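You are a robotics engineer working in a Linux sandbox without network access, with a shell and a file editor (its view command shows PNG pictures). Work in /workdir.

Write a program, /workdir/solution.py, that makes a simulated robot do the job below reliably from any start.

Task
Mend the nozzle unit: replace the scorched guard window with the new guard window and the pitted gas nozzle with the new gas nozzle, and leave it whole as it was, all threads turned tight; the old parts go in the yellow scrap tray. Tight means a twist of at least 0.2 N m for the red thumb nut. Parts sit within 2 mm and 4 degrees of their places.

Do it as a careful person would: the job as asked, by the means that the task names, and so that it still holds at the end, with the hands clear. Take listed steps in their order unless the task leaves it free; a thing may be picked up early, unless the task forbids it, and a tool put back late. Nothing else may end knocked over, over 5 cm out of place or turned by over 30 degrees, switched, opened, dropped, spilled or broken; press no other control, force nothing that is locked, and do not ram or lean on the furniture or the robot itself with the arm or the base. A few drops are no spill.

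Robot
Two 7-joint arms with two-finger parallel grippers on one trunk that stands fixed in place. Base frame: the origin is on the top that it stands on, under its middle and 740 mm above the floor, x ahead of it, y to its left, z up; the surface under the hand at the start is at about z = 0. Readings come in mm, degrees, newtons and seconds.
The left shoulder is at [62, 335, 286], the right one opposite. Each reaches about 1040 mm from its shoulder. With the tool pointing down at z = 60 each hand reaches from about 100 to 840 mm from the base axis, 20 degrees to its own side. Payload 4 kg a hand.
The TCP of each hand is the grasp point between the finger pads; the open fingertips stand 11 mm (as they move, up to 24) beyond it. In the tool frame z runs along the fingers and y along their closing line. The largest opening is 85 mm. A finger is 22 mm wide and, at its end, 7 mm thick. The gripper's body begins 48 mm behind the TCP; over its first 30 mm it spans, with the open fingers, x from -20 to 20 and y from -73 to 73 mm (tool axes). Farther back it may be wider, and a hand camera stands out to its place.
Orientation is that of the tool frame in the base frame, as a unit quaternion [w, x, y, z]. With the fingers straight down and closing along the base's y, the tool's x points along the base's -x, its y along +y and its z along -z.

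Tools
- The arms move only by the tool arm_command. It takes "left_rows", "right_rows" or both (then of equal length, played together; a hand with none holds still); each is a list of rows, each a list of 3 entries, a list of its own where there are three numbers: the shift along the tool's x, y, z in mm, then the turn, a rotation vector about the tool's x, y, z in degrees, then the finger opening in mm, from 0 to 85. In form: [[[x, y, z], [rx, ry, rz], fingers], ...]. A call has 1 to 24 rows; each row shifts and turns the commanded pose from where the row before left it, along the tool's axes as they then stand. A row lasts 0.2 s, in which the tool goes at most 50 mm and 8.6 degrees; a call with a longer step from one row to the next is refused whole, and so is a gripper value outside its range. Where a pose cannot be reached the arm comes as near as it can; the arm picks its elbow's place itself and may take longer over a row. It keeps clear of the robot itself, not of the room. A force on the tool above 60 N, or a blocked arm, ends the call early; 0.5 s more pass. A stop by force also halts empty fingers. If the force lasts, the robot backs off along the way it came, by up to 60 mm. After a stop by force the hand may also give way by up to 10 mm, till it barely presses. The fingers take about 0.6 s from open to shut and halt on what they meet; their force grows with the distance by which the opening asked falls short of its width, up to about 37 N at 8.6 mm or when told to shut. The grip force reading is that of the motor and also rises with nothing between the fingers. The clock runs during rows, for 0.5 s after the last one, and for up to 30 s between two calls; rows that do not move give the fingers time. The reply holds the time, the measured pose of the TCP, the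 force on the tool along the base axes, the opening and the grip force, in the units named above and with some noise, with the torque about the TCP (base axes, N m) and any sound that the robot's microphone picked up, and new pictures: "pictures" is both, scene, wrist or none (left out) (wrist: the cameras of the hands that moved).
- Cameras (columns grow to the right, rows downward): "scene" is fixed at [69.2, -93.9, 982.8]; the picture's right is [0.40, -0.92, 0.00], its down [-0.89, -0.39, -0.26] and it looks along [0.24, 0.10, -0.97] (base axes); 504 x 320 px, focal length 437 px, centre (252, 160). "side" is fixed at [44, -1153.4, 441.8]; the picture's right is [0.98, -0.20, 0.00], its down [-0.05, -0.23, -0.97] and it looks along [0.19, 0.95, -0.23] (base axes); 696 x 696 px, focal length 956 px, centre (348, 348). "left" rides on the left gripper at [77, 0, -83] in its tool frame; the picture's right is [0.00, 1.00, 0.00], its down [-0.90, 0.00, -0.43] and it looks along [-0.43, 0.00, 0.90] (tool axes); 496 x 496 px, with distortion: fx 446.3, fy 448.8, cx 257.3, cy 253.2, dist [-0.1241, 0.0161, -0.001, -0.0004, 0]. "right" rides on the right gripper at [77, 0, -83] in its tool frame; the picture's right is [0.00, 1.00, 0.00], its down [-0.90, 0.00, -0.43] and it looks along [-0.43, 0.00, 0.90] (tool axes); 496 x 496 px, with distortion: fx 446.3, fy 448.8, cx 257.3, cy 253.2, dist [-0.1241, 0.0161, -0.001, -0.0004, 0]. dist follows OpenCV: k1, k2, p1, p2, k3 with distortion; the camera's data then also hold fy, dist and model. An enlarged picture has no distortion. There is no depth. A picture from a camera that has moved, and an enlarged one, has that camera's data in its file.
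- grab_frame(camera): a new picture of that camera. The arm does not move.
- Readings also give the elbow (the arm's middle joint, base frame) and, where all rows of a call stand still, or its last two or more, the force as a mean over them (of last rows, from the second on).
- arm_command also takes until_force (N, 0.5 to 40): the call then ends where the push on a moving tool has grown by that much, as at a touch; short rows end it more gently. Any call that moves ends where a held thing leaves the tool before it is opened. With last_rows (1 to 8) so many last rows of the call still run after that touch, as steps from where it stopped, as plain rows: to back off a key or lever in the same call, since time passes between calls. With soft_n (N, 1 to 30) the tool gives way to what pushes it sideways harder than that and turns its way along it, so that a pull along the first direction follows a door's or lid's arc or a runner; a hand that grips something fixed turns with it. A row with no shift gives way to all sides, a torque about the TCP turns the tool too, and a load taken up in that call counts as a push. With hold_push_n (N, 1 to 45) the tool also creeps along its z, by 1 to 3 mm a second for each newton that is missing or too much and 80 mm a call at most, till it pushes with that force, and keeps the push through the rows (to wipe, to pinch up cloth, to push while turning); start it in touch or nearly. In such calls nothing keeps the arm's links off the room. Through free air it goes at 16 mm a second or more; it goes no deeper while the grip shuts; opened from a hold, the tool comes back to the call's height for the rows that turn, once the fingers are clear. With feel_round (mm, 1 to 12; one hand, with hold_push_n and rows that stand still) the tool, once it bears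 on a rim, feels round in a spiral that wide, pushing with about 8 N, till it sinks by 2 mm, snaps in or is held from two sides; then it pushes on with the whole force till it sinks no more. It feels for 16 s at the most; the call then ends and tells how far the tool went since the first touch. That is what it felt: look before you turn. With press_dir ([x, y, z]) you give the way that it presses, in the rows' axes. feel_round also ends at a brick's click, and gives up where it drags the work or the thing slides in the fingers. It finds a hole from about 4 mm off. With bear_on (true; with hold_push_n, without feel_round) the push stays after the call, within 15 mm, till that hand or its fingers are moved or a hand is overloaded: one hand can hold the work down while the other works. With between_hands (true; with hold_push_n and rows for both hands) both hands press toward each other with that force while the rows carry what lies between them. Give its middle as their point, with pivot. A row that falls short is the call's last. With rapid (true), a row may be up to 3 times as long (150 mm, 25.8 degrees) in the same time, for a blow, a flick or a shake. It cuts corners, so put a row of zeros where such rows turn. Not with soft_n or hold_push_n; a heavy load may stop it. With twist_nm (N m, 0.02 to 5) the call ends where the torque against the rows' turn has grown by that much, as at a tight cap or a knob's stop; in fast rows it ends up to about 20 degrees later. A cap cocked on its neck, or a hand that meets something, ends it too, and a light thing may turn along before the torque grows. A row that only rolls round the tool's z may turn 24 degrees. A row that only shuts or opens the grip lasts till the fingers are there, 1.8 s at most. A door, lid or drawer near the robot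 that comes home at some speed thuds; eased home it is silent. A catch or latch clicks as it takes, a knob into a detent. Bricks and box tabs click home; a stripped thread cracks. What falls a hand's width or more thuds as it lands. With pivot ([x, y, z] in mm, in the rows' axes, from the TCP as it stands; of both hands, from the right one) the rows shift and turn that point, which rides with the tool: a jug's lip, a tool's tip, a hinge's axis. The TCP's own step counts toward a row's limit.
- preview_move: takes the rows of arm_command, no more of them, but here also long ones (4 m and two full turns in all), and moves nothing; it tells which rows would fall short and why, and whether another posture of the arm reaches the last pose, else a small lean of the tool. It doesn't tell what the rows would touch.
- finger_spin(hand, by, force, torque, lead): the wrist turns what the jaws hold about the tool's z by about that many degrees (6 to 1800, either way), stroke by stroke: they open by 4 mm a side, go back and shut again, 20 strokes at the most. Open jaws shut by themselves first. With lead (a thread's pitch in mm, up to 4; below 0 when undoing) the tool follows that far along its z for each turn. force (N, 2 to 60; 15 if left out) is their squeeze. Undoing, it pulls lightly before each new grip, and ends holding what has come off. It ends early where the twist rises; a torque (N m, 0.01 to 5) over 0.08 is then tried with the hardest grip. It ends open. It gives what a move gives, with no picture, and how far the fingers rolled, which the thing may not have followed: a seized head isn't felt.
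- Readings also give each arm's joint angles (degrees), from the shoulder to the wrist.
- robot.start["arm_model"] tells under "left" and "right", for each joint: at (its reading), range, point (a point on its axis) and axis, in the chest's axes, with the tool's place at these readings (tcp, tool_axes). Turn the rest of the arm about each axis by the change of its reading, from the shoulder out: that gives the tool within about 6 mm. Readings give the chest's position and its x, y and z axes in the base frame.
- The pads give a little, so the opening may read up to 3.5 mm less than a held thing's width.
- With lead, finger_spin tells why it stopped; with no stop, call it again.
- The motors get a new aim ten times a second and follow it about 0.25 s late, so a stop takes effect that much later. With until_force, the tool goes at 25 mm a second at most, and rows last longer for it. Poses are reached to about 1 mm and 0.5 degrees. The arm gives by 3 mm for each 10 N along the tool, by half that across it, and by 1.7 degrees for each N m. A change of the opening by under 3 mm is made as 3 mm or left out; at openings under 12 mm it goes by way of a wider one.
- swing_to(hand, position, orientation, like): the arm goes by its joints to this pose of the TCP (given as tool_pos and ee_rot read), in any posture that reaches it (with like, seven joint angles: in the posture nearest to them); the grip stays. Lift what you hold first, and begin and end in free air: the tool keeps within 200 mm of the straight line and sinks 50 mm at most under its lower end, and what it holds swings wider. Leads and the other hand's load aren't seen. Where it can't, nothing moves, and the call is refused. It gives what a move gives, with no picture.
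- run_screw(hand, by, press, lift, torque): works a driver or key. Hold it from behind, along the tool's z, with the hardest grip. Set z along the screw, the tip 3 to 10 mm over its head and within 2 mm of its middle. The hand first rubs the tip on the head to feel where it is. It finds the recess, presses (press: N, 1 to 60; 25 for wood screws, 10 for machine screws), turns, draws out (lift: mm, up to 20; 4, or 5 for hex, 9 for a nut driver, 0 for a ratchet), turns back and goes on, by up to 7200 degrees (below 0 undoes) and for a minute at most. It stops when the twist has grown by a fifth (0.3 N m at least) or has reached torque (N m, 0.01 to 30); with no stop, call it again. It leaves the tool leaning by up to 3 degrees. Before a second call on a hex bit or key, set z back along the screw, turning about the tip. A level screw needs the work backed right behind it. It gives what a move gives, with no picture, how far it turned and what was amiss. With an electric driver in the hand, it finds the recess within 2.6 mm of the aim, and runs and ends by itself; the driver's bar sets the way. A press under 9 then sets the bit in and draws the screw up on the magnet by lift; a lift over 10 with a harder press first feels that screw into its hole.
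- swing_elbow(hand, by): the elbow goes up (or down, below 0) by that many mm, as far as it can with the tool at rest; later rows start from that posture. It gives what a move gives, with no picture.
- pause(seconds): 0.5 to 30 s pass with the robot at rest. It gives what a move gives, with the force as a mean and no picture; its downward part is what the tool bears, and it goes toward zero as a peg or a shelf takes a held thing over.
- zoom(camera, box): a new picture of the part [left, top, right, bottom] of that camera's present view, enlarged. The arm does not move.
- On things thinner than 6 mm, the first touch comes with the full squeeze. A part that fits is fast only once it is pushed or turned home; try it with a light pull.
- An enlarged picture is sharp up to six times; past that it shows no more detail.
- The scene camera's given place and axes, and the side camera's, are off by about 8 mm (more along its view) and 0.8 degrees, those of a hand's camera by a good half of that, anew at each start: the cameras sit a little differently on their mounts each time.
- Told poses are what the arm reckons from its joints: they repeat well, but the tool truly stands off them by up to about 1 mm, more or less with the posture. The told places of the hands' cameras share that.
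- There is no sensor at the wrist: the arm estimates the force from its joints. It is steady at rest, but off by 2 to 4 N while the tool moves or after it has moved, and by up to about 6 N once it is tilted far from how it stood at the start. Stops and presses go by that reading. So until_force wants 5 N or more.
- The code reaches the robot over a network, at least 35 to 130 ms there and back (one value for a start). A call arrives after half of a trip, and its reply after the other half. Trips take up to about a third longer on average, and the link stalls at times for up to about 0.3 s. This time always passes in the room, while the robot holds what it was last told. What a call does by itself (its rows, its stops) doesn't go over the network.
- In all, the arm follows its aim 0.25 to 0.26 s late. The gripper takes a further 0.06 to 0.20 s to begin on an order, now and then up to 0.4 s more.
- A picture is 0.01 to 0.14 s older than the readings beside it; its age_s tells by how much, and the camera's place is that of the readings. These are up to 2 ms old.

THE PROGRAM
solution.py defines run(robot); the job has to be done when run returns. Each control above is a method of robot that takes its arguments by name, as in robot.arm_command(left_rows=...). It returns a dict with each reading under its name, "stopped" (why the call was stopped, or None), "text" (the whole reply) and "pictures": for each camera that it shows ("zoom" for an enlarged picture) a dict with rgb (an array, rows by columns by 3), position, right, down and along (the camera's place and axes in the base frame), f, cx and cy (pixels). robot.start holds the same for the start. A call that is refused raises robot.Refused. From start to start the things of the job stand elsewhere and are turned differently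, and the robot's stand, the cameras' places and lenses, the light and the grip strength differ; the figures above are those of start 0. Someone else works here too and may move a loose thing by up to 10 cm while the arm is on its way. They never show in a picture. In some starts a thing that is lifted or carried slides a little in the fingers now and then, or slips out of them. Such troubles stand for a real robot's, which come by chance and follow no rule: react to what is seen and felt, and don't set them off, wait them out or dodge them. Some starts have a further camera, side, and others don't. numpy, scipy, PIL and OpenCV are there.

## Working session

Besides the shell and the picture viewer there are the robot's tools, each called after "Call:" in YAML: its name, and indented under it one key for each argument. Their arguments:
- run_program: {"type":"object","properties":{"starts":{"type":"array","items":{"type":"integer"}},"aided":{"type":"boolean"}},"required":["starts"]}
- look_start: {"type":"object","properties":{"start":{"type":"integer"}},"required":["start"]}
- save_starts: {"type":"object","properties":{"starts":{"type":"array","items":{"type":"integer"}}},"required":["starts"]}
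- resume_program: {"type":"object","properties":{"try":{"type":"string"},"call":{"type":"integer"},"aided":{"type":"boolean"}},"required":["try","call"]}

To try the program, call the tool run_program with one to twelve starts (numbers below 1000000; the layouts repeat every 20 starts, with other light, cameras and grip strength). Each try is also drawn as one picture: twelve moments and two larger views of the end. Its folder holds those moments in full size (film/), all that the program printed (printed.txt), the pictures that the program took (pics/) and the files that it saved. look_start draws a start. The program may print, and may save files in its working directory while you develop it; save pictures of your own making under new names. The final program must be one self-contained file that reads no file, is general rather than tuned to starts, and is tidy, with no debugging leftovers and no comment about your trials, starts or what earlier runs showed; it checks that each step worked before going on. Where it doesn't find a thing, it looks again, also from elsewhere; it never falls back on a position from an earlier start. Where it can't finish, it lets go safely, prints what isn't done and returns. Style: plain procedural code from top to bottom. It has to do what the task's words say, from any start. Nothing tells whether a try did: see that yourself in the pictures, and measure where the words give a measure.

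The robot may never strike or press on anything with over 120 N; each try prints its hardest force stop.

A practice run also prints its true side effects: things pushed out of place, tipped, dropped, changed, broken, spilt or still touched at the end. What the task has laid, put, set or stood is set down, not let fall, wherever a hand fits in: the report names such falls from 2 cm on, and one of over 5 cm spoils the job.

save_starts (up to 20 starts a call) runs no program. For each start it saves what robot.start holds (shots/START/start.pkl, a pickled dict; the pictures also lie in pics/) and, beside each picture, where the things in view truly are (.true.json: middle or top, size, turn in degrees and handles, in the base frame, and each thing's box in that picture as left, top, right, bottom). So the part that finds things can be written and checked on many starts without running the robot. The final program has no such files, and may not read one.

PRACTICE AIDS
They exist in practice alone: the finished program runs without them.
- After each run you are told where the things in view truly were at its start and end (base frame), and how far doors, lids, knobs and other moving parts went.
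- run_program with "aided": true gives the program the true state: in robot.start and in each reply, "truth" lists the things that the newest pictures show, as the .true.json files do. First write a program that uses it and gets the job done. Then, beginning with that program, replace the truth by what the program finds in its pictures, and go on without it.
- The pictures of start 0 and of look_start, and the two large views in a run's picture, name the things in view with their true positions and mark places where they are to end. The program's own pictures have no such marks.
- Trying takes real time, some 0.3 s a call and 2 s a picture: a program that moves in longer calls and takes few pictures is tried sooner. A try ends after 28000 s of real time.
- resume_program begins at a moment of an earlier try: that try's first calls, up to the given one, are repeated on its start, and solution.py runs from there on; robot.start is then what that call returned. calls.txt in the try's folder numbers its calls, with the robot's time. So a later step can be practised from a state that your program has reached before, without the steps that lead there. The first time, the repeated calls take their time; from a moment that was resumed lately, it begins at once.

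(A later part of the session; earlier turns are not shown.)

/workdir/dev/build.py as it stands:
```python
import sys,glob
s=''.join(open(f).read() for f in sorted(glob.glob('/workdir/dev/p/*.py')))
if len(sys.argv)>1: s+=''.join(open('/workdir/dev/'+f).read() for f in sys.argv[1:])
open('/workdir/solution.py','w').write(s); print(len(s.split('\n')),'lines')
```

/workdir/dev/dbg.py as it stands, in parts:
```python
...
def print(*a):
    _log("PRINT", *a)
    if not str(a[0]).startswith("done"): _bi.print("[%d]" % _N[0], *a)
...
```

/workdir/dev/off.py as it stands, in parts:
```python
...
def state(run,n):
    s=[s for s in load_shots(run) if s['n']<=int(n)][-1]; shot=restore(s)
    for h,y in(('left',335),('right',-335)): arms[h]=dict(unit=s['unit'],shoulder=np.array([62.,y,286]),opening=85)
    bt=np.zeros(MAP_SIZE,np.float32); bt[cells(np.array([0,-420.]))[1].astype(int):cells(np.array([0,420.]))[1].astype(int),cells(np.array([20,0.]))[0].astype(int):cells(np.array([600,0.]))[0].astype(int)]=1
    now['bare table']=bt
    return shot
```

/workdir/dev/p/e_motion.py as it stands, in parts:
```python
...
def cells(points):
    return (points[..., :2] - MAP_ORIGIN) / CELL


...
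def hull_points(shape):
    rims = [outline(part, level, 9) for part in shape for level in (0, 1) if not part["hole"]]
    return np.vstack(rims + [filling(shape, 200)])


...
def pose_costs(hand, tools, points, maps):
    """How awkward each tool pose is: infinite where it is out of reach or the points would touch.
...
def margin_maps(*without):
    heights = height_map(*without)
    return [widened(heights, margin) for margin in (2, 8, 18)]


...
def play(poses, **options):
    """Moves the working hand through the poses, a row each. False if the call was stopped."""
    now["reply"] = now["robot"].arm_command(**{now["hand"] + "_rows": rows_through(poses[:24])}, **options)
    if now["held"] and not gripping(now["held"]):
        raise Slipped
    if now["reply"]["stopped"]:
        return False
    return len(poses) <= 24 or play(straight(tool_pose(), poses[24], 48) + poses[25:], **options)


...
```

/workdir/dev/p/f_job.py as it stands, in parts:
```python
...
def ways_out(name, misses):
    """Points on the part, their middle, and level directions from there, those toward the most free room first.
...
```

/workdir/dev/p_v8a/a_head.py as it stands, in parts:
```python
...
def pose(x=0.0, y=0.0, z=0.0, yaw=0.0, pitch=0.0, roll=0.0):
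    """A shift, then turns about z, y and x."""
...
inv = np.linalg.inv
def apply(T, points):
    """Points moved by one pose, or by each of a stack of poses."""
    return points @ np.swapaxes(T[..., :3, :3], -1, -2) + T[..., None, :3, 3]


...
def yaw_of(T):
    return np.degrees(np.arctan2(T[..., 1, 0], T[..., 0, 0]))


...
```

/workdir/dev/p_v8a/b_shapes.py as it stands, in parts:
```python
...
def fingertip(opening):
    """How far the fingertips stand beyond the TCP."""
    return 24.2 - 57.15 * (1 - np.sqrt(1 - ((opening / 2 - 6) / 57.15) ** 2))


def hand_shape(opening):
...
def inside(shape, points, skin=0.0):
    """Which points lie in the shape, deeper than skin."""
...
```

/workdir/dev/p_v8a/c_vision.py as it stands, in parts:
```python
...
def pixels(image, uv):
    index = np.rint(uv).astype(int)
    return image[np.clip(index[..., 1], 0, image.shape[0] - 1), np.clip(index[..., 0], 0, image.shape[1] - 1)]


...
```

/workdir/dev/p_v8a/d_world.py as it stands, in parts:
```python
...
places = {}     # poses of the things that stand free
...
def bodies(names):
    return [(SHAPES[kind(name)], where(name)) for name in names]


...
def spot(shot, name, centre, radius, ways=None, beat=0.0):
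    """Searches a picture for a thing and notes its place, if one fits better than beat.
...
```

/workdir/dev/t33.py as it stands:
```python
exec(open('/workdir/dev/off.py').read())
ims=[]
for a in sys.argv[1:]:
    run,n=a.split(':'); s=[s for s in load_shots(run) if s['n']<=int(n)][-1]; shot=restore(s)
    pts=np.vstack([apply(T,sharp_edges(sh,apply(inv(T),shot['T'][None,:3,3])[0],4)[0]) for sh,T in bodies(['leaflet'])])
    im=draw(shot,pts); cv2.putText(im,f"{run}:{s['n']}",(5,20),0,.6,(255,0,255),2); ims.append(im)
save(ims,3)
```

```bash
cd /workdir; cat > dev/t35.py <<'E'
exec(open('/workdir/dev/off.py').read())
for run,n,name in [('037_start803',59,'new nozzle'),('037_start809',298,'first nut'),('037_start809',576,'new window')]:
    shot=state(run,n); c=apply(shot['T'],np.array([[0,0,shot['T'][2,3]]]))[0]; spot(shot,name,c[:2],260)
    maps, (body, middle, ways) = margin_maps(name, *seated), ways_out(name, 0); L=places['leaflet']
    print(run,name,middle,'leaflet local',apply(inv(L),middle[None]),'yaw',yaw_of(L),'ways',np.degrees(np.arctan2(ways[:,1],ways[:,0])).round())
    for ang in ((-90,-105) if '803' in run else (180,165) if n==298 else (15,45,60)):
        way=pose(yaw=ang)[:3,0]; far=22; floor=3.5
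        frame = pose(*middle[:2], floor, ang)
        low, high = np.sort(apply(inv(frame), body), axis=0)[[0, -1]]
        width = round(high[1] - low[1])
        points = np.vstack([hull_points(hand_shape(width + 12)), hull_points(hand_shape(width)[:2])])
        shifts = np.array([pose(*out * way[:2], up) for out, up in ((0, 0), (12, 0), (far, 0), (far, 30), (far, 60))])
        row=[]
        for lean, flip in product((0,15,28, 40, 50), (0, 180)):
            tips = max(high[0] - 21, 0) + 7 - 0.28 * lean, (low[1] + high[1]) / 2, 11 * np.sin(np.radians(lean))
            tools = shifts @ frame @ pose(*tips, pitch=lean, roll=180) @ pose(z=-fingertip(width), yaw=flip)
            P=apply(tools,points); hit=P[...,2]<pixels(maps[0],cells(P))
            un=any(inside(shape, apply(inv(T) @ tools, points), skin=-2).any() for shape, T in bodies(seated))
            rc=[np.isfinite(pose_costs(h,tools,points,[m*0-9 for m in maps]).sum()) for h in arms]
            row.append(f"{lean}/{flip}:{'U' if un else ''}{'' if any(rc) else 'R'}"+(f"m(z{P[hit][:,2].min():.0f}-{P[hit][:,2].max():.0f})" if hit.any() else ''))
        print('  ',ang,' '.join(row))
E
python3 dev/t35.py
```

```text
037_start803 new nozzle [439.11  93.68  17.26] leaflet local [[ -91.2  -142.15   25.14]] yaw 2.676434337929885 ways [-150. -135.  -30.  -15. -165.  -45. -120.    0.  -60. -105.  180.  -90.  -75.   15.  165.   30.   45.  150.   60.  135.   75.  120.   90.  105.]
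   -90 0/0:U 0/180:Um(z92-139) 15/0:U 15/180:Um(z118-118) 28/0:U 28/180:U 40/0:U 40/180:U 50/0:URm(z-9--1) 50/180:UR
   -105 0/0:Um(z4-10) 0/180:m(z4-139) 15/0:Um(z8-12) 15/180:Um(z8-118) 28/0:Um(z10-12) 28/180:Um(z10-12) 40/0:Um(z10-20) 40/180:Um(z10-20) 50/0:URm(z-9-22) 50/180:URm(z9-22)
037_start809 first nut [439.33 179.38   8.  ] leaflet local [[  20.63 -148.18   16.58]] yaw -91.6865468899722 ways [ 150. -150.  165.  135. -165. -135.  180.  120. -120.  105. -105.   90.  -90.   75.  -75.   60.  -60.   45.  -45.   30.  -30.   15.    0.  -15.]
   180 0/0:U 0/180:m(z95-142) 15/0:Um(z9-9) 15/180:m(z9-121) 28/0:U 28/180:U 40/0:U 40/180:U 50/0:Um(z-7-20) 50/180:Um(z20-20)
   165 0/0:m(z5-11) 0/180:m(z5-142) 15/0:Um(z9-10) 15/180:m(z9-121) 28/0:Um(z11-15) 28/180:m(z11-15) 40/0:Um(z11-23) 40/180:Um(z11-23) 50/0:Um(z-7-21) 50/180:Um(z9-21)
037_start809 new window [77.91 24.75  7.  ] leaflet local [[ 185.83 -311.01  333.95]] yaw -91.6865468899722 ways [  15.   30.    0.   45.  -15.   60.  -30.   75.  -45.   90.  -60.  105.  -75.  -90.  120. -105. -120.  135.  150.  165.  180. -165. -135. -150.]
   15 0/0:m(z3-115) 0/180:m(z3-201) 15/0:m(z6-113) 15/180:m(z5-165) 28/0:m(z5-104) 28/180:Rm(z5-114) 40/0:Um(z4-104) 40/180:Rm(z3-104) 50/0:Um(z-8-37) 50/180:Rm(z4-35)
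   45 0/0:m(z3-115) 0/180:m(z3-248) 15/0:m(z4-114) 15/180:Rm(z4-120) 28/0:m(z4-104) 28/180:Rm(z4-114) 40/0:m(z3-24) 40/180:Rm(z3-26) 50/0:Um(z-8-25) 50/180:Rm(z4-27)
   60 0/0:m(z3-115) 0/180:m(z3-248) 15/0:m(z4-114) 15/180:Rm(z4-179) 28/0:m(z4-104) 28/180:Rm(z4-115) 40/0:m(z3-24) 40/180:Rm(z3-24) 50/0:m(z-8-25) 50/180:Rm(z4-25)
```

```bash
cd /workdir; cp -r dev/p dev/p_v8b; python3 dev/build.py; awk 'length>120' solution.py; python3 dev/build.py dbg.py inj_f.py
```

```text
1574 lines
1691 lines
```

Call:
run_program:
  starts: [803,809,805,807,816,812]
  aided: true

```text
start 803: the program ran to its end; ended at 1224 s after 569 calls; force stops 0; side effects: retainer nut on the floor; picture: runs/038_start803/film.png
truly, at the start (base frame, mm): new guard window middle [586.0, 18.0, 7.0], turned -5.0 degrees; cross jet block middle [470.0, -15.0, 79.0], turned 0.0 degrees; new gas nozzle middle [514.0, 63.0, 24.0], turned 122.0 degrees; nozzle retainer middle [470.0, -15.0, 95.0], turned 0.0 degrees; red thumb nut middle [418.0, -15.0, 106.0], turned 0.0 degrees; red thumb nut middle [522.0, -15.0, 106.0], turned 0.0 degrees; pitted gas nozzle middle [470.0, -15.0, 110.0], turned 0.0 degrees; yellow scrap tray top [736.0, -84.0, 4.0], turned -15.0 degrees; nozzle unit leaflet middle [527.0, 208.0, 133.0], turned 2.0 degrees; yellow scrap tray middle [736.0, -84.0, 15.0], turned -15.0 degrees
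truly, at the end (base frame, mm): new guard window middle [445.0, -141.0, 7.0], turned 103.0 degrees; cross jet block middle [470.0, -15.0, 79.0], turned 0.0 degrees; new gas nozzle middle [544.0, -190.0, 24.0], turned 144.0 degrees; nozzle retainer middle [470.0, -15.0, 95.0], turned 0.0 degrees; red thumb nut middle [418.0, -15.0, 106.0], turned 0.0 degrees; red thumb nut middle [-1703.0, -181.0, -732.0], turned 38.0 degrees; pitted gas nozzle middle [470.0, -15.0, 110.0], turned 0.0 degrees; yellow scrap tray top [736.0, -84.0, 4.0], turned -15.0 degrees; bracket leaflet middle [470.0, 591.0, 133.0], turned 180.0 degrees
[46] the new nozzle slipped out of the fingers
[51] FELL new nozzle <-27.1 59.1 13.1|-165.3 0.0 101.3>
[76] the new nozzle can't be gripped where it lies and is pulled clear
[129] OK new nozzle
[144] the new window slipped out of the fingers
[156] FELL new window <4.5 211.9 7.0|134.8 0.0 0.0>
[175] OK new window
[241] the first nut slipped out of the fingers
[311] LOST the first nut is nowhere to be seen
[327] the new nozzle slipped out of the fingers
[332] FELL new nozzle <-32.6 70.3 13.1|-20.2 -0.0 -101.3>
[344] the new nozzle can't be gripped where it lies and is dragged clear
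[367] the new nozzle can't be gripped where it lies and is pulled clear
[419] OK new nozzle
[434] the new window slipped out of the fingers
[439] FELL new window <-16.6 -97.8 7.0|149.8 0.0 -0.0>
[439] the new window can't be gripped where it lies and is dragged clear
[450] the new window can't be gripped where it lies and is dragged clear
[484] OK new window
[484] the first nut can't be gripped where it lies and is pulled clear
[565] stopped: the first nut is nowhere to be seen
[565] not done: first nut to aside
t=1224 calls=569 cpu=349

start 809: the program ran to its end; ended at 960 s after 549 calls; force stops 0; side effects: none; picture: runs/038_start809/film.png
truly, at the start (base frame, mm): new guard window middle [386.0, 109.0, 7.0], turned 110.0 degrees; cross jet block middle [285.0, 130.0, 79.0], turned -90.0 degrees; new gas nozzle middle [206.0, 133.0, 24.0], turned 128.0 degrees; nozzle retainer middle [285.0, 130.0, 95.0], turned -90.0 degrees; red thumb nut middle [285.0, 182.0, 106.0], turned -90.0 degrees; red thumb nut middle [285.0, 78.0, 106.0], turned -90.0 degrees; pitted gas nozzle middle [285.0, 130.0, 110.0], turned -90.0 degrees; yellow scrap tray top [219.0, -173.0, 4.0], turned -89.0 degrees; nozzle unit leaflet middle [550.0, 197.0, 133.0], turned -91.0 degrees; yellow scrap tray middle [219.0, -173.0, 15.0], turned -89.0 degrees
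truly, at the end (base frame, mm): new guard window middle [186.0, 255.0, 7.0], turned 162.0 degrees; cross jet block middle [285.0, 130.0, 79.0], turned -90.0 degrees; new gas nozzle middle [309.0, -21.0, 24.0], turned -8.0 degrees; nozzle retainer middle [285.0, 130.0, 95.0], turned -90.0 degrees; red thumb nut middle [285.0, 182.0, 106.0], turned -90.0 degrees; red thumb nut middle [408.0, -70.0, 8.0], turned 54.0 degrees; pitted gas nozzle middle [285.0, 130.0, 110.0], turned -90.0 degrees; yellow scrap tray top [219.0, -173.0, 4.0], turned -89.0 degrees
[46] the new nozzle slipped out of the fingers
[51] FELL new nozzle <-14.6 -70.7 13.1|-102.5 -0.0 -101.3>
[51] the new nozzle can't be gripped where it lies and is dragged clear
[65] the new nozzle can't be gripped where it lies and is dragged clear
[76] the new nozzle can't be gripped where it lies and is dragged clear
[87] the new nozzle can't be gripped where it lies and is dragged clear
[98] the new nozzle can't be gripped where it lies and is dragged clear
[109] the new nozzle can't be gripped where it lies and is dragged clear
[120] the new nozzle can't be gripped where it lies and is dragged clear
[157] the new nozzle can't be gripped where it lies and is pulled clear
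[209] OK new nozzle
[228] the new window slipped out of the fingers
[233] FELL new window <25.7 -142.6 7.0|-150.2 -0.0 -0.0>
[252] OK new window
[318] the first nut slipped out of the fingers
[323] FELL first nut <123.7 -46.8 8.0|-120.1 -0.0 -180.0>
[368] OK first nut
[390] the new nozzle slipped out of the fingers
[395] FELL new nozzle <-43.1 -150.1 24.0|150.2 -0.0 -0.0>
[414] OK new nozzle
[433] the new window slipped out of the fingers
[438] FELL new window <0.4 -144.1 7.0|-120.1 -0.0 0.0>
[451] the new window slipped out of the fingers
[475] OK new window
[490] the first nut slipped out of the fingers
[503] FELL first nut <-89.0 46.8 13.5|-152.1 -0.0 90.0>
[545] OK first nut
t=960 calls=549 cpu=141

start 805: the program ran to its end; ended at 1254 s after 650 calls; force stops 0; side effects: none; picture: runs/038_start805/film.png
truly, at the start (base frame, mm): new guard window middle [335.0, 150.0, 7.0], turned 33.0 degrees; cross jet block middle [285.0, 30.0, 79.0], turned -90.0 degrees; new gas nozzle middle [291.0, 226.0, 24.0], turned -91.0 degrees; nozzle retainer middle [285.0, 30.0, 95.0], turned -90.0 degrees; red thumb nut middle [285.0, 82.0, 106.0], turned -90.0 degrees; red thumb nut middle [285.0, -22.0, 106.0], turned -90.0 degrees; pitted gas nozzle middle [285.0, 30.0, 110.0], turned -90.0 degrees; yellow scrap tray top [157.0, -138.0, 4.0], turned -96.0 degrees; nozzle unit leaflet middle [541.0, 145.0, 133.0], turned -92.0 degrees
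truly, at the end (base frame, mm): new guard window middle [184.0, 181.0, 7.0], turned 75.0 degrees; cross jet block middle [285.0, 30.0, 79.0], turned -90.0 degrees; new gas nozzle middle [181.0, 94.0, 12.0], turned -130.0 degrees; nozzle retainer middle [285.0, 30.0, 95.0], turned -90.0 degrees; red thumb nut middle [285.0, 82.0, 106.0], turned -90.0 degrees; red thumb nut middle [217.0, 77.0, 8.0], turned 78.0 degrees; pitted gas nozzle middle [285.0, 30.0, 110.0], turned -90.0 degrees; yellow scrap tray top [157.0, -138.0, 4.0], turned -96.0 degrees
 new nozzle can't be gripped where it lies and is pulled clear
[123] OK new nozzle
[142] the new window slipped out of the fingers
[147] FELL new window <-46.4 139.0 7.0|-119.9 -0.0 0.0>
[166] OK new window
[233] the first nut slipped out of the fingers
[238] FELL first nut <-60.4 46.6 8.0|-120.1 -0.0 0.0>
[261] OK first nut
[276] the new nozzle slipped out of the fingers
[281] FELL new nozzle <43.1 84.2 13.1|-71.0 -0.0 -101.3>
[281] the new nozzle can't be gripped where it lies and is dragged clear
[297] the new nozzle can't be gripped where it lies and is dragged clear
[308] the new nozzle can't be gripped where it lies and is dragged clear
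[319] the new nozzle can't be gripped where it lies and is dragged clear
[330] the new nozzle can't be gripped where it lies and is dragged clear
[341] the new nozzle can't be gripped where it lies and is dragged clear
[352] the new nozzle can't be gripped where it lies and is dragged clear
[363] the new nozzle can't be gripped where it lies and is dragged clear
[374] the new nozzle can't be gripped where it lies and is dragged clear
[385] the new nozzle can't be gripped where it lies and is dragged clear
[396] the new nozzle can't be gripped where it lies and is dragged clear
[407] the new nozzle can't be gripped where it lies and is dragged clear
[418] FAILED the new nozzle could not be put where it belongs
[438] the new window slipped out of the fingers
[443] FELL new window <32.7 -66.2 7.0|-120.4 -0.0 0.0>
[475] OK new window
[490] the first nut slipped out of the fingers
[503] FELL first nut <36.9 65.1 8.0|-179.6 0.0 0.0>
[503] the first nut can't be gripped where it lies and is dragged clear
[513] the first nut can't be gripped where it lies and is dragged clear
[524] the first nut can't be gripped where it lies and is dragged clear
[535] the first nut can't be gripped where it lies and is dragged clear
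[546] the first nut can't be gripped where it lies and is dragged clear
[557] the first nut can't be gripped where it lies and is dragged clear
[580] the first nut can't be gripped where it lies and is dragged clear
[591] the first nut can't be gripped where it lies and is dragged clear
[602] the first nut can't be gripped where it lies and is dragged clear
[613] the first nut can't be gripped where it lies and is dragged clear
[624] the first nut can't be gripped where it lies and is dragged clear
[635] the first nut can't be gripped where it lies and is dragged clear
[646] OK first nut
t=1254 calls=650 cpu=212

start 807: the program ran to its end; ended at 1551 s after 628 calls; force stops 0; side effects: none; picture: runs/038_start807/film.png
truly, at the start (base frame, mm): new guard window middle [191.0, -123.0, 7.0], turned 13.0 degrees; cross jet block middle [185.0, 30.0, 79.0], turned -90.0 degrees; new gas nozzle middle [176.0, 260.0, 24.0], turned -86.0 degrees; nozzle retainer middle [185.0, 30.0, 95.0], turned -90.0 degrees; red thumb nut middle [185.0, 82.0, 106.0], turned -90.0 degrees; red thumb nut middle [185.0, -22.0, 106.0], turned -90.0 degrees; pitted gas nozzle middle [185.0, 30.0, 110.0], turned -90.0 degrees; yellow scrap tray top [253.0, -277.0, 4.0], turned -57.0 degrees; nozzle unit leaflet middle [396.0, 118.0, 133.0], turned -75.0 degrees; yellow scrap tray middle [253.0, -277.0, 15.0], turned -57.0 degrees
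truly, at the end (base frame, mm): new guard window middle [2.0, 35.0, 7.0], turned -125.0 degrees; cross jet block middle [185.0, 30.0, 79.0], turned -90.0 degrees; new gas nozzle middle [143.0, 74.0, 32.0], turned 51.0 degrees; nozzle retainer middle [185.0, 30.0, 95.0], turned -90.0 degrees; red thumb nut middle [97.0, -14.0, 8.0], turned -83.0 degrees; red thumb nut middle [185.0, -22.0, 106.0], turned -90.0 degrees; pitted gas nozzle middle [185.0, 30.0, 110.0], turned -90.0 degrees; yellow scrap tray top [253.0, -211.0, 4.0], turned -57.0 degrees
[47] the new nozzle slipped out of the fingers
[52] FELL new nozzle <-81.2 41.0 13.1|-6.9 -0.0 -101.3>
[52] the new nozzle can't be gripped where it lies and is pulled clear
[111] OK new nozzle
[135] the new window slipped out of the fingers
[190] FELL new window <683.8 30.0 7.0|-44.9 0.0 0.0>
[290] the new window can't be gripped where it lies and is dragged clear
[356] FAILED the new window is nowhere to be seen
[424] the first nut slipped out of the fingers
[429] FELL first nut <43.5 -89.1 8.0|-75.1 -0.0 -0.0>
[465] OK first nut
[484] the new nozzle slipped out of the fingers
[489] FELL new nozzle <-48.4 -47.3 24.0|-75.3 -0.0 -0.0>
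[533] the new nozzle can't be gripped where it lies and is dragged clear
[616] FAILED the new nozzle is nowhere to be seen
t=1551 calls=628 cpu=612

start 816: the program ran to its end; ended at 975 s after 632 calls; force stops 0; side effects: none; picture: runs/038_start816/film.png
truly, at the start (base frame, mm): new guard window middle [120.0, -1.0, 7.0], turned -2.0 degrees; cross jet block middle [235.0, -120.0, 79.0], turned -90.0 degrees; new gas nozzle middle [130.0, 112.0, 24.0], turned 63.0 degrees; nozzle retainer middle [235.0, -120.0, 95.0], turned -90.0 degrees; red thumb nut middle [235.0, -68.0, 106.0], turned -90.0 degrees; red thumb nut middle [235.0, -172.0, 106.0], turned -90.0 degrees; pitted gas nozzle middle [235.0, -120.0, 110.0], turned -90.0 degrees; yellow scrap tray top [215.0, -416.0, 4.0], turned -76.0 degrees; nozzle unit leaflet middle [430.0, -103.0, 133.0], turned -86.0 degrees; yellow scrap tray middle [215.0, -416.0, 15.0], turned -76.0 degrees
truly, at the end (base frame, mm): new guard window middle [120.0, -1.0, 7.0], turned -2.0 degrees; cross jet block middle [235.0, -120.0, 79.0], turned -90.0 degrees; new gas nozzle middle [59.0, -145.0, 24.0], turned 4.0 degrees; nozzle retainer middle [235.0, -120.0, 95.0], turned -90.0 degrees; red thumb nut middle [235.0, -68.0, 106.0], turned -90.0 degrees; red thumb nut middle [60.0, 159.0, 14.0], turned 98.0 degrees; pitted gas nozzle middle [235.0, -120.0, 110.0], turned -90.0 degrees; yellow scrap tray top [215.0, -416.0, 4.0], turned -76.0 degrees
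[63] the new nozzle slipped out of the fingers
[68] FELL new nozzle <46.2 -73.9 13.1|-175.1 0.0 -101.3>
[68] the new nozzle can't be gripped where it lies and is dragged clear
[134] OK new nozzle
[217] the first nut slipped out of the fingers
[229] FELL first nut <47.4 -85.0 8.0|-134.9 -0.0 -0.0>
[229] the first nut can't be gripped where it lies and is dragged clear
[243] the first nut can't be gripped where it lies and is dragged clear
[254] the first nut can't be gripped where it lies and is dragged clear
[437] FAILED the first nut could not be put where it belongs
[484] the new nozzle slipped out of the fingers
[489] FELL new nozzle <107.3 -68.5 13.1|137.8 -0.0 -101.3>
[539] the new nozzle can't be gripped where it lies and is pulled clear
[612] OK new nozzle
[628] stopped: 'first nut'
[628] not done: first nut to aside
t=975 calls=632 cpu=131

start 812: the program ran to its end; ended at 894 s after 456 calls; force stops 0; side effects: retainer nut on the floor; picture: runs/038_start812/film.png
truly, at the start (base frame, mm): new guard window middle [304.0, 87.0, 7.0], turned 147.0 degrees; cross jet block middle [335.0, -20.0, 79.0], turned -90.0 degrees; new gas nozzle middle [267.0, 271.0, 24.0], turned 33.0 degrees; nozzle retainer middle [335.0, -20.0, 95.0], turned -90.0 degrees; red thumb nut middle [335.0, 32.0, 106.0], turned -90.0 degrees; red thumb nut middle [335.0, -72.0, 106.0], turned -90.0 degrees; pitted gas nozzle middle [335.0, -20.0, 110.0], turned -90.0 degrees; yellow scrap tray top [237.0, -243.0, 4.0], turned -61.0 degrees; nozzle unit leaflet middle [593.0, -17.0, 133.0], turned -82.0 degrees; yellow scrap tray middle [237.0, -243.0, 15.0], turned -61.0 degrees
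truly, at the end (base frame, mm): new guard window middle [210.0, -19.0, 7.0], turned 100.0 degrees; cross jet block middle [335.0, -20.0, 79.0], turned -90.0 degrees; new gas nozzle middle [335.0, 206.0, 24.0], turned 23.0 degrees; nozzle retainer middle [335.0, -20.0, 95.0], turned -90.0 degrees; red thumb nut middle [335.0, 32.0, 106.0], turned -90.0 degrees; red thumb nut middle [-1067.0, -701.0, -726.0], turned 24.0 degrees; pitted gas nozzle middle [335.0, -20.0, 110.0], turned -90.0 degrees; yellow scrap tray top [237.0, -243.0, 4.0], turned -61.0 degrees
[45] the new nozzle slipped out of the fingers
[50] FELL new nozzle <124.9 173.3 13.1|-33.0 -0.0 101.3>
[88] OK new nozzle
[168] the first nut slipped out of the fingers
[173] FELL first nut <-49.3 -82.7 13.5|-124.4 0.0 90.0>
[213] OK first nut
[228] the new nozzle slipped out of the fingers
[233] FELL new nozzle <31.0 69.2 13.1|-175.8 -0.0 101.3>
[260] the new nozzle can't be gripped where it lies and is pulled clear
[318] OK new nozzle
[351] the new window slipped out of the fingers
[356] FELL new window <42.2 -129.0 7.0|-134.6 0.0 -0.0>
[375] OK new window
[390] the first nut slipped out of the fingers
[454] LOST the first nut is nowhere to be seen
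t=894 calls=456 cpu=231
```

```bash
cd /workdir; g(){ awk -v a=$2 -v b=$3 '$1>=a && $1<=b' runs/$1/log.txt | grep 'spot shot\|drag_clear [a-z ]* [0-9]\|PRINT\|hold_push\|STOP\|-> hover\|-> approach\|-> pick True\|preview' | grep -v "leaflet\|can't be gr" | sed 's/arm_comma//; s/ Tz.*el [-0-9,]* / /; s/  */ /g; s/cpu.*//; s/STOP.*/STOP/' | cut -c1-150; }; g 038_start805 281 335; echo; g 038_start807 489 560 | head -30; echo; g 038_start816 229 437 | head -70
```

```text
281 478.8 spot shot new nozzle -> True <208.5 51.5 17.8|18.4 0.0 -101.3>ERR [ 1.1 -0.2 0.1] yaw 0.0 tilt 102 
281 478.8 PRINT FELL new nozzle <43.1 84.2 13.1|-71.0 -0.0 -101.3>
281 478.8 drag_clear new nozzle 0
291 507.6 * L 9 {'until_force': 7} <206.2 77.8 49.9|-130.1 25.2 179.9> o 0.0 F [0.6 0.2 0.5] STOP
292 511.8 * L 18 {'hold_push_n': 10} <194.8 152.5 26.2|-130.0 25.0 -179.8> o 0.0 F [ 0.5 -3.5 5.2] 
297 517.5 spot shot new nozzle -> True <209.7 50.7 17.8|21.2 0.0 -101.3>ERR [ 0.2 -1.4 1.1] yaw 0.0 tilt 102 
297 517.5 drag_clear new nozzle 1
302 532.0 * L 9 {'until_force': 7} <206.4 76.1 50.7|-140.0 24.8 179.9> o 0.0 F [ 0. 0. -1.3] STOP
303 536.2 * L 18 {'hold_push_n': 10} <215.2 153.7 26.3|-139.9 24.8 -179.8> o 0.0 F [-0.7 -3.9 5.7] 
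308 541.9 spot shot new nozzle -> True <210.8 53.5 17.8|26.6 0.0 -101.3>ERR [ 0.2 -1.5 1.1] yaw 0.0 tilt 102 
308 541.9 drag_clear new nozzle 2
313 555.8 * L 9 {'until_force': 7} <203.2 76.3 51.6|-129.8 25.2 -179.7> o 0.0 F [ 1.2 -0.5 -1.2] STOP
314 560.1 * L 18 {'hold_push_n': 10} <193.3 151.4 26.3|-129.8 24.8 -179.3> o 0.0 F [ 1.2 -5.3 6.1] 
319 565.8 spot shot new nozzle -> True <211.3 56.6 17.8|36.8 0.0 -101.3>ERR [ 0.2 -1.5 1.1] yaw 0.0 tilt 102 
319 565.8 drag_clear new nozzle 3
324 579.9 * L 9 {'until_force': 7} <198.4 77.8 51.8|-100.0 25.0 -179.8> o 0.0 F [-0.1 0.6 -0.3] STOP
325 584.1 * L 18 {'hold_push_n': 10} <166.6 149.1 26.2|-99.9 24.8 -179.5> o 0.0 F [ 1.6 -4.9 3.2] 
330 590.0 spot shot new nozzle -> True <209.9 56.0 17.8|36.2 -0.0 -101.3>ERR [ 0. -1. 0.1] yaw 0.0 tilt 102 
330 590.0 drag_clear new nozzle 4
335 605.3 * L 9 {'until_force': 7} <200.8 77.1 51.9|-129.8 25.0 -179.4> o 0.0 F [-0.1 0. -0.4] STOP

489 1259.4 spot shot new nozzle -> True <137.9 78.1 0.0|-165.0 -0.0 0.0>ERR [-0.1 4.1 -8. ] yaw 0.0 tilt 0 
489 1259.4 PRINT FELL new nozzle <-48.4 -47.3 24.0|-75.3 -0.0 -0.0>
500 1288.8 spot shot new nozzle -> True <138.3 74.8 6.0|-165.0 0.0 -0.0>ERR [ 0.3 0.8 -2. ] yaw 0.0 tilt 0 
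501 1296.8 -> approach False 
513 1318.5 spot shot new nozzle -> False <138.1 74.2 6.0|-165.0 0.0 -0.0>ERR [ 0.1 0.2 -2. ] yaw 0.0 tilt 0 
517 1323.3 spot shot new nozzle -> False <138.1 74.2 6.0|-165.0 0.0 -0.0>ERR [ 0.1 0.2 -2. ] yaw 0.0 tilt 0 
522 1333.6 spot shot new nozzle -> True <143.3 78.5 6.0|-165.0 0.0 0.0>ERR [ 5.3 4.5 -2. ] yaw 0.0 tilt 0 
526 1346.0 spot shot new nozzle -> False <143.3 78.5 6.0|-165.0 0.0 0.0>ERR [ 5.3 4.5 -2. ] yaw 0.0 tilt 0 
529 1349.0 spot shot new nozzle -> False <143.3 78.5 6.0|-165.0 0.0 0.0>ERR [ 5.3 4.5 -2. ] yaw 0.0 tilt 0 
532 1352.7 spot shot new nozzle -> True <121.1 52.0 23.9|144.6 0.0 101.3>ERR [ -3.2 -2.8 -12.9] yaw 0.0 tilt 0 
533 1357.4 -> approach False 
533 1357.4 drag_clear new nozzle 2
542 1384.1 * R 18 {'hold_push_n': 10} <68.0 121.5 25.7|0.0 12.0 -179.9> o 0.0 F [ 1.5 -3.6 5.1] 
547 1389.4 spot shot new nozzle -> False <121.1 52.0 23.9|144.6 0.0 101.3>ERR [ -8.2 -2.8 -12.9] yaw 0.0 tilt 0 
551 1397.7 spot shot new nozzle -> True <146.4 75.3 0.0|144.6 -0.0 0.0>ERR [ 3.4 1.3 -8. ] yaw 0.0 tilt 0 
555 1411.3 spot shot new nozzle -> False <146.4 75.3 0.0|144.6 -0.0 0.0>ERR [ 3.4 1.3 -8. ] yaw 0.0 tilt 0 
558 1414.4 spot shot new nozzle -> False <146.4 75.3 0.0|144.6 -0.0 0.0>ERR [ 3.4 1.3 -8. ] yaw 0.0 tilt 0 

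229 454.2 spot shot first nut -> True <319.0 -71.4 -0.0|-44.2 0.0 -0.0>ERR [-2. -0.4 -3. ] yaw 0.0 tilt 24 
229 454.2 PRINT FELL first nut <47.4 -85.0 8.0|-134.9 -0.0 -0.0>
229 454.2 drag_clear first nut 0
237 476.6 * L 9 {'until_force': 7} <310.4 -66.2 42.4|-170.1 -12.1 180.0> o 0.0 F [-1.5 -0.9 0.8] STOP
238 480.8 * L 18 {'hold_push_n': 10} <272.8 -10.3 25.6|-170.3 -11.7 -179.3> o 0.0 F [ 0.3 -5.3 10.6] 
243 485.8 spot shot first nut -> True <319.5 -73.3 0.0|-44.2 0.0 0.0>ERR [-1.5 -1.3 -3. ] yaw 0.0 tilt 25 
243 485.8 drag_clear first nut 1
248 498.3 * L 9 {'until_force': 7} <311.3 -68.1 43.7|-179.9 -12.0 179.8> o 0.0 F [-0.2 0.3 2.8] STOP
249 502.5 * L 18 {'hold_push_n': 10} <274.1 -10.2 25.3|-180.0 -11.4 -179.3> o 0.0 F [ 2.8 -4.6 10.5] 
254 507.9 spot shot first nut -> True <316.6 -60.1 13.5|-125.9 0.0 90.0>ERR [ 0.1 0.6 -0.5] yaw 0.0 tilt 90 
254 507.9 drag_clear first nut 2
259 519.8 * L 9 {'until_force': 7} <304.7 -53.7 52.7|-130.0 -11.9 -180.0> o 0.0 F [-1.8 1.1 3. ] STOP
260 524.0 * L 18 {'hold_push_n': 10} <282.7 10.6 28.5|-129.6 -11.9 -179.8> o 0.0 F [-0.7 -0.8 1.7] 
265 529.4 spot shot first nut -> True <301.9 -36.7 16.0|-125.9 0.0 -180.0>ERR [-0.1 0.3 -0. ] yaw 0.0 tilt 180 
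277 553.6 -> approach True 
280 556.6 -> pick True 
282 562.5 -> hover <68.5 156.8 13.5|100.0 0.0 -90.0> 
285 566.9 * R 8 {'until_force': 6} <78.3 159.4 25.8|-169.8 -50.0 179.5> o 27.6 F [-0.5 0.3 2.6] STOP
294 586.4 * preview left hand would fall short: row 15, 16, 17, 18 (row 15: the arm would meet the robot's body; short by 45.0 mm and 12.0 degrees; an
296 587.5 * preview left hand would fall short: row 15, 16, 17, 18 (row 15: the arm would meet the robot's body; short by 45.0 mm and 12.0 degrees; an
296 587.5 -> approach False 
305 604.1 spot shot first nut -> True <70.3 157.4 13.5|91.4 0.0 -90.0>ERR [ 2.3 0.2 -0.5] yaw 0.0 tilt 90 
306 608.0 -> approach False 
314 619.2 spot shot first nut -> True <70.7 156.9 13.5|90.9 -0.0 -90.0>ERR [ 2.7 -0.3 -0.5] yaw 0.0 tilt 90 
314 619.2 -> approach True 
317 625.8 -> pick True 
318 625.8 * preview left hand would fall short: row 3, 4, 5, 6, 7, 8, 9, 10, 11, 12, 13, 14, 15, 16 (row 3: the arm would meet the robot's body; short
320 628.4 * preview left hand would fall short: row 2, 3, 4, 5, 6, 7, 8, 9, 10, 11, 12, 13, 14, 15, 16 (row 2: the arm would meet the robot's body; sh
321 628.4 * preview left hand would fall short: row 5, 6, 7, 8, 9, 10, 11, 12, 13, 14, 15, 16, 17, 18 (row 5: the arm would meet the robot's body; sho
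323 629.5 * preview left hand would fall short: row 5, 6, 7, 8, 9, 10, 11, 12, 13, 14, 15, 16, 17, 18 (row 5: the arm would meet the robot's body; sho
324 629.5 * preview left hand would fall short: row 6, 7, 8, 9, 10, 11, 12, 13, 14, 15, 16 (row 6: the arm would meet the robot's body; short by 21.0 
326 630.7 * preview left hand would fall short: row 6, 7, 8, 9, 10, 11, 12, 13, 14, 15, 16 (row 6: the arm would meet the robot's body; short by 21.0 
327 630.7 * preview left hand would fall short: row 3, 4, 5, 6, 7, 8, 9, 10, 11, 12, 13, 14, 15, 16, 17, 18 (row 3: the arm would meet the robot's bod
329 631.9 * preview left hand would fall short: row 3, 4, 5, 6, 7, 8, 9, 10, 11, 12, 13, 14, 15, 16, 17, 18 (row 3: the arm would meet the robot's bod
330 631.9 * preview left hand would fall short: row 3, 4, 5, 6, 7, 8, 9, 10, 11 (row 3: the arm would meet the robot's body; short by 34.0 mm and 12.0
332 633.0 * preview left hand would fall short: row 3, 4, 5, 6, 7, 8, 9, 10, 11 (row 3: the arm would meet the robot's body; short by 34.0 mm and 12.0
333 633.0 * preview left hand would fall short: row 4, 5, 6, 7, 8, 9, 10, 11, 12 (row 4: the arm would meet the robot's body; short by 33.0 mm and 6.0
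335 634.1 * preview left hand would fall short: row 4, 5, 6, 7, 8, 9, 10, 11, 12 (row 4: the arm would meet the robot's body; short by 33.0 mm and 6.0
336 634.1 * preview left hand would fall short: row 4, 5, 6, 7, 8, 9, 10, 11 (row 4: the arm would meet the robot's body; short by 11.0 mm and 3.0 deg
338 635.3 * preview left hand would fall short: row 4, 5, 6, 7, 8, 9, 10, 11 (row 4: the arm would meet the robot's body; short by 11.0 mm and 3.0 deg
339 635.3 * preview left hand would fall short: row 3, 4, 5, 6, 7, 8, 9, 10, 11, 12, 13, 14, 15, 16, 17 (row 3: the arm would meet the robot's body; s
341 636.4 * preview left hand would fall short: row 3, 4, 5, 6, 7, 8, 9, 10, 11, 12, 13, 14, 15, 16, 17 (row 3: the arm would meet the robot's body; s
341 636.4 -> hover None 
342 636.4 * preview left hand would fall short: row 3, 4, 5, 6, 7, 8, 9, 10, 11, 12, 13, 14, 15, 16 (row 3: the arm would meet the robot's body; short
344 638.0 * preview left hand would fall short: row 3, 4, 5, 6, 7, 8, 9, 10, 11, 12, 13, 14, 15, 16 (row 3: the arm would meet the robot's body; short
345 638.0 * preview left hand would fall short: row 5, 6, 7, 8, 9, 10, 11, 12, 13, 14, 15, 16, 17, 18 (row 5: the arm would meet the robot's body; sho
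347 639.2 * preview left hand would fall short: row 5, 6, 7, 8, 9, 10, 11, 12, 13, 14, 15, 16, 17, 18 (row 5: the arm would meet the robot's body; sho
348 639.2 * preview left hand would fall short: row 6, 7, 8, 9, 10, 11, 12, 13, 14, 15, 16 (row 6: the arm would meet the robot's body; short by 21.0 
350 640.3 * preview left hand would fall short: row 6, 7, 8, 9, 10, 11, 12, 13, 14, 15, 16 (row 6: the arm would meet the robot's body; short by 21.0 
351 640.3 * preview left hand would fall short: row 3, 4, 5, 6, 7, 8, 9, 10, 11, 12, 13, 14, 15, 16, 17, 18 (row 3: the arm would meet the robot's bod
353 641.4 * preview left hand would fall short: row 3, 4, 5, 6, 7, 8, 9, 10, 11, 12, 13, 14, 15, 16, 17, 18 (row 3: the arm would meet the robot's bod
354 641.4 * preview left hand would fall short: row 3, 4, 5, 6, 7, 8, 9, 10, 11 (row 3: the arm would meet the robot's body; short by 34.0 mm and 12.0
356 642.6 * preview left hand would fall short: row 3, 4, 5, 6, 7, 8, 9, 10, 11 (row 3: the arm would meet the robot's body; short by 34.0 mm and 12.0
357 642.6 * preview left hand would fall short: row 4, 5, 6, 7, 8, 9, 10, 11, 12 (row 4: the arm would meet the robot's body; short by 33.0 mm and 6.0
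359 643.7 * preview left hand would fall short: row 4, 5, 6, 7, 8, 9, 10, 11, 12 (row 4: the arm would meet the robot's body; short by 32.0 mm and 6.0
360 643.7 * preview left hand would fall short: row 4, 5, 6, 7, 8, 9, 10, 11 (row 4: the arm would meet the robot's body; short by 11.0 mm and 3.0 deg
362 644.9 * preview left hand would fall short: row 4, 5, 6, 7, 8, 9, 10, 11 (row 4: the arm would meet the robot's body; short by 11.0 mm and 3.0 deg
363 644.9 * preview left hand would fall short: row 3, 4, 5, 6, 7, 8, 9, 10, 11, 12, 13, 14, 15, 16, 17 (row 3: the arm would meet the robot's body; s
365 646.0 * preview left hand would fall short: row 3, 4, 5, 6, 7, 8, 9, 10, 11, 12, 13, 14, 15, 16, 17 (row 3: the arm would meet the robot's body; s
365 646.0 -> hover None 
366 646.0 * preview left hand would fall short: row 3, 4, 5, 6, 7, 8, 9, 10, 11, 12, 13, 14, 15, 16 (row 3: the arm would meet the robot's body; short
368 647.7 * preview left hand would fall short: row 3, 4, 5, 6, 7, 8, 9, 10, 11, 12, 13, 14, 15, 16 (row 3: the arm would meet the robot's body; short
369 647.7 * preview left hand would fall short: row 5, 6, 7, 8, 9, 10, 11, 12, 13, 14, 15, 16, 17, 18 (row 5: the arm would meet the robot's body; sho
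371 648.9 * preview left hand would fall short: row 5, 6, 7, 8, 9, 10, 11, 12, 13, 14, 15, 16, 17, 18 (row 5: the arm would meet the robot's body; sho
372 648.9 * preview left hand would fall short: row 6, 7, 8, 9, 10, 11, 12, 13, 14, 15, 16 (row 6: the arm would meet the robot's body; short by 21.0 
374 650.0 * preview left hand would fall short: row 6, 7, 8, 9, 10, 11, 12, 13, 14, 15, 16 (row 6: the arm would meet the robot's body; short by 21.0 
375 650.0 * preview left hand would fall short: row 3, 4, 5, 6, 7, 8, 9, 10, 11, 12, 13, 14, 15, 16, 17, 18 (row 3: the arm would meet the robot's bod
377 651.1 * preview left hand would fall short: row 3, 4, 5, 6, 7, 8, 9, 10, 11, 12, 13, 14, 15, 16, 17, 18 (row 3: the arm would meet the robot's bod
378 651.1 * preview left hand would fall short: row 3, 4, 5, 6, 7, 8, 9, 10, 11 (row 3: the arm would meet the robot's body; short by 34.0 mm and 12.0
380 652.3 * preview left hand would fall short: row 3, 4, 5, 6, 7, 8, 9, 10, 11 (row 3: the arm would meet the robot's body; short by 34.0 mm and 12.0
```

```bash
cd /workdir; python3 dev/t33.py 038_start805:281 038_start809:51 038_start807:489 038_start807:550 038_start807:290 038_start816:229
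```

```text
(no output)
```

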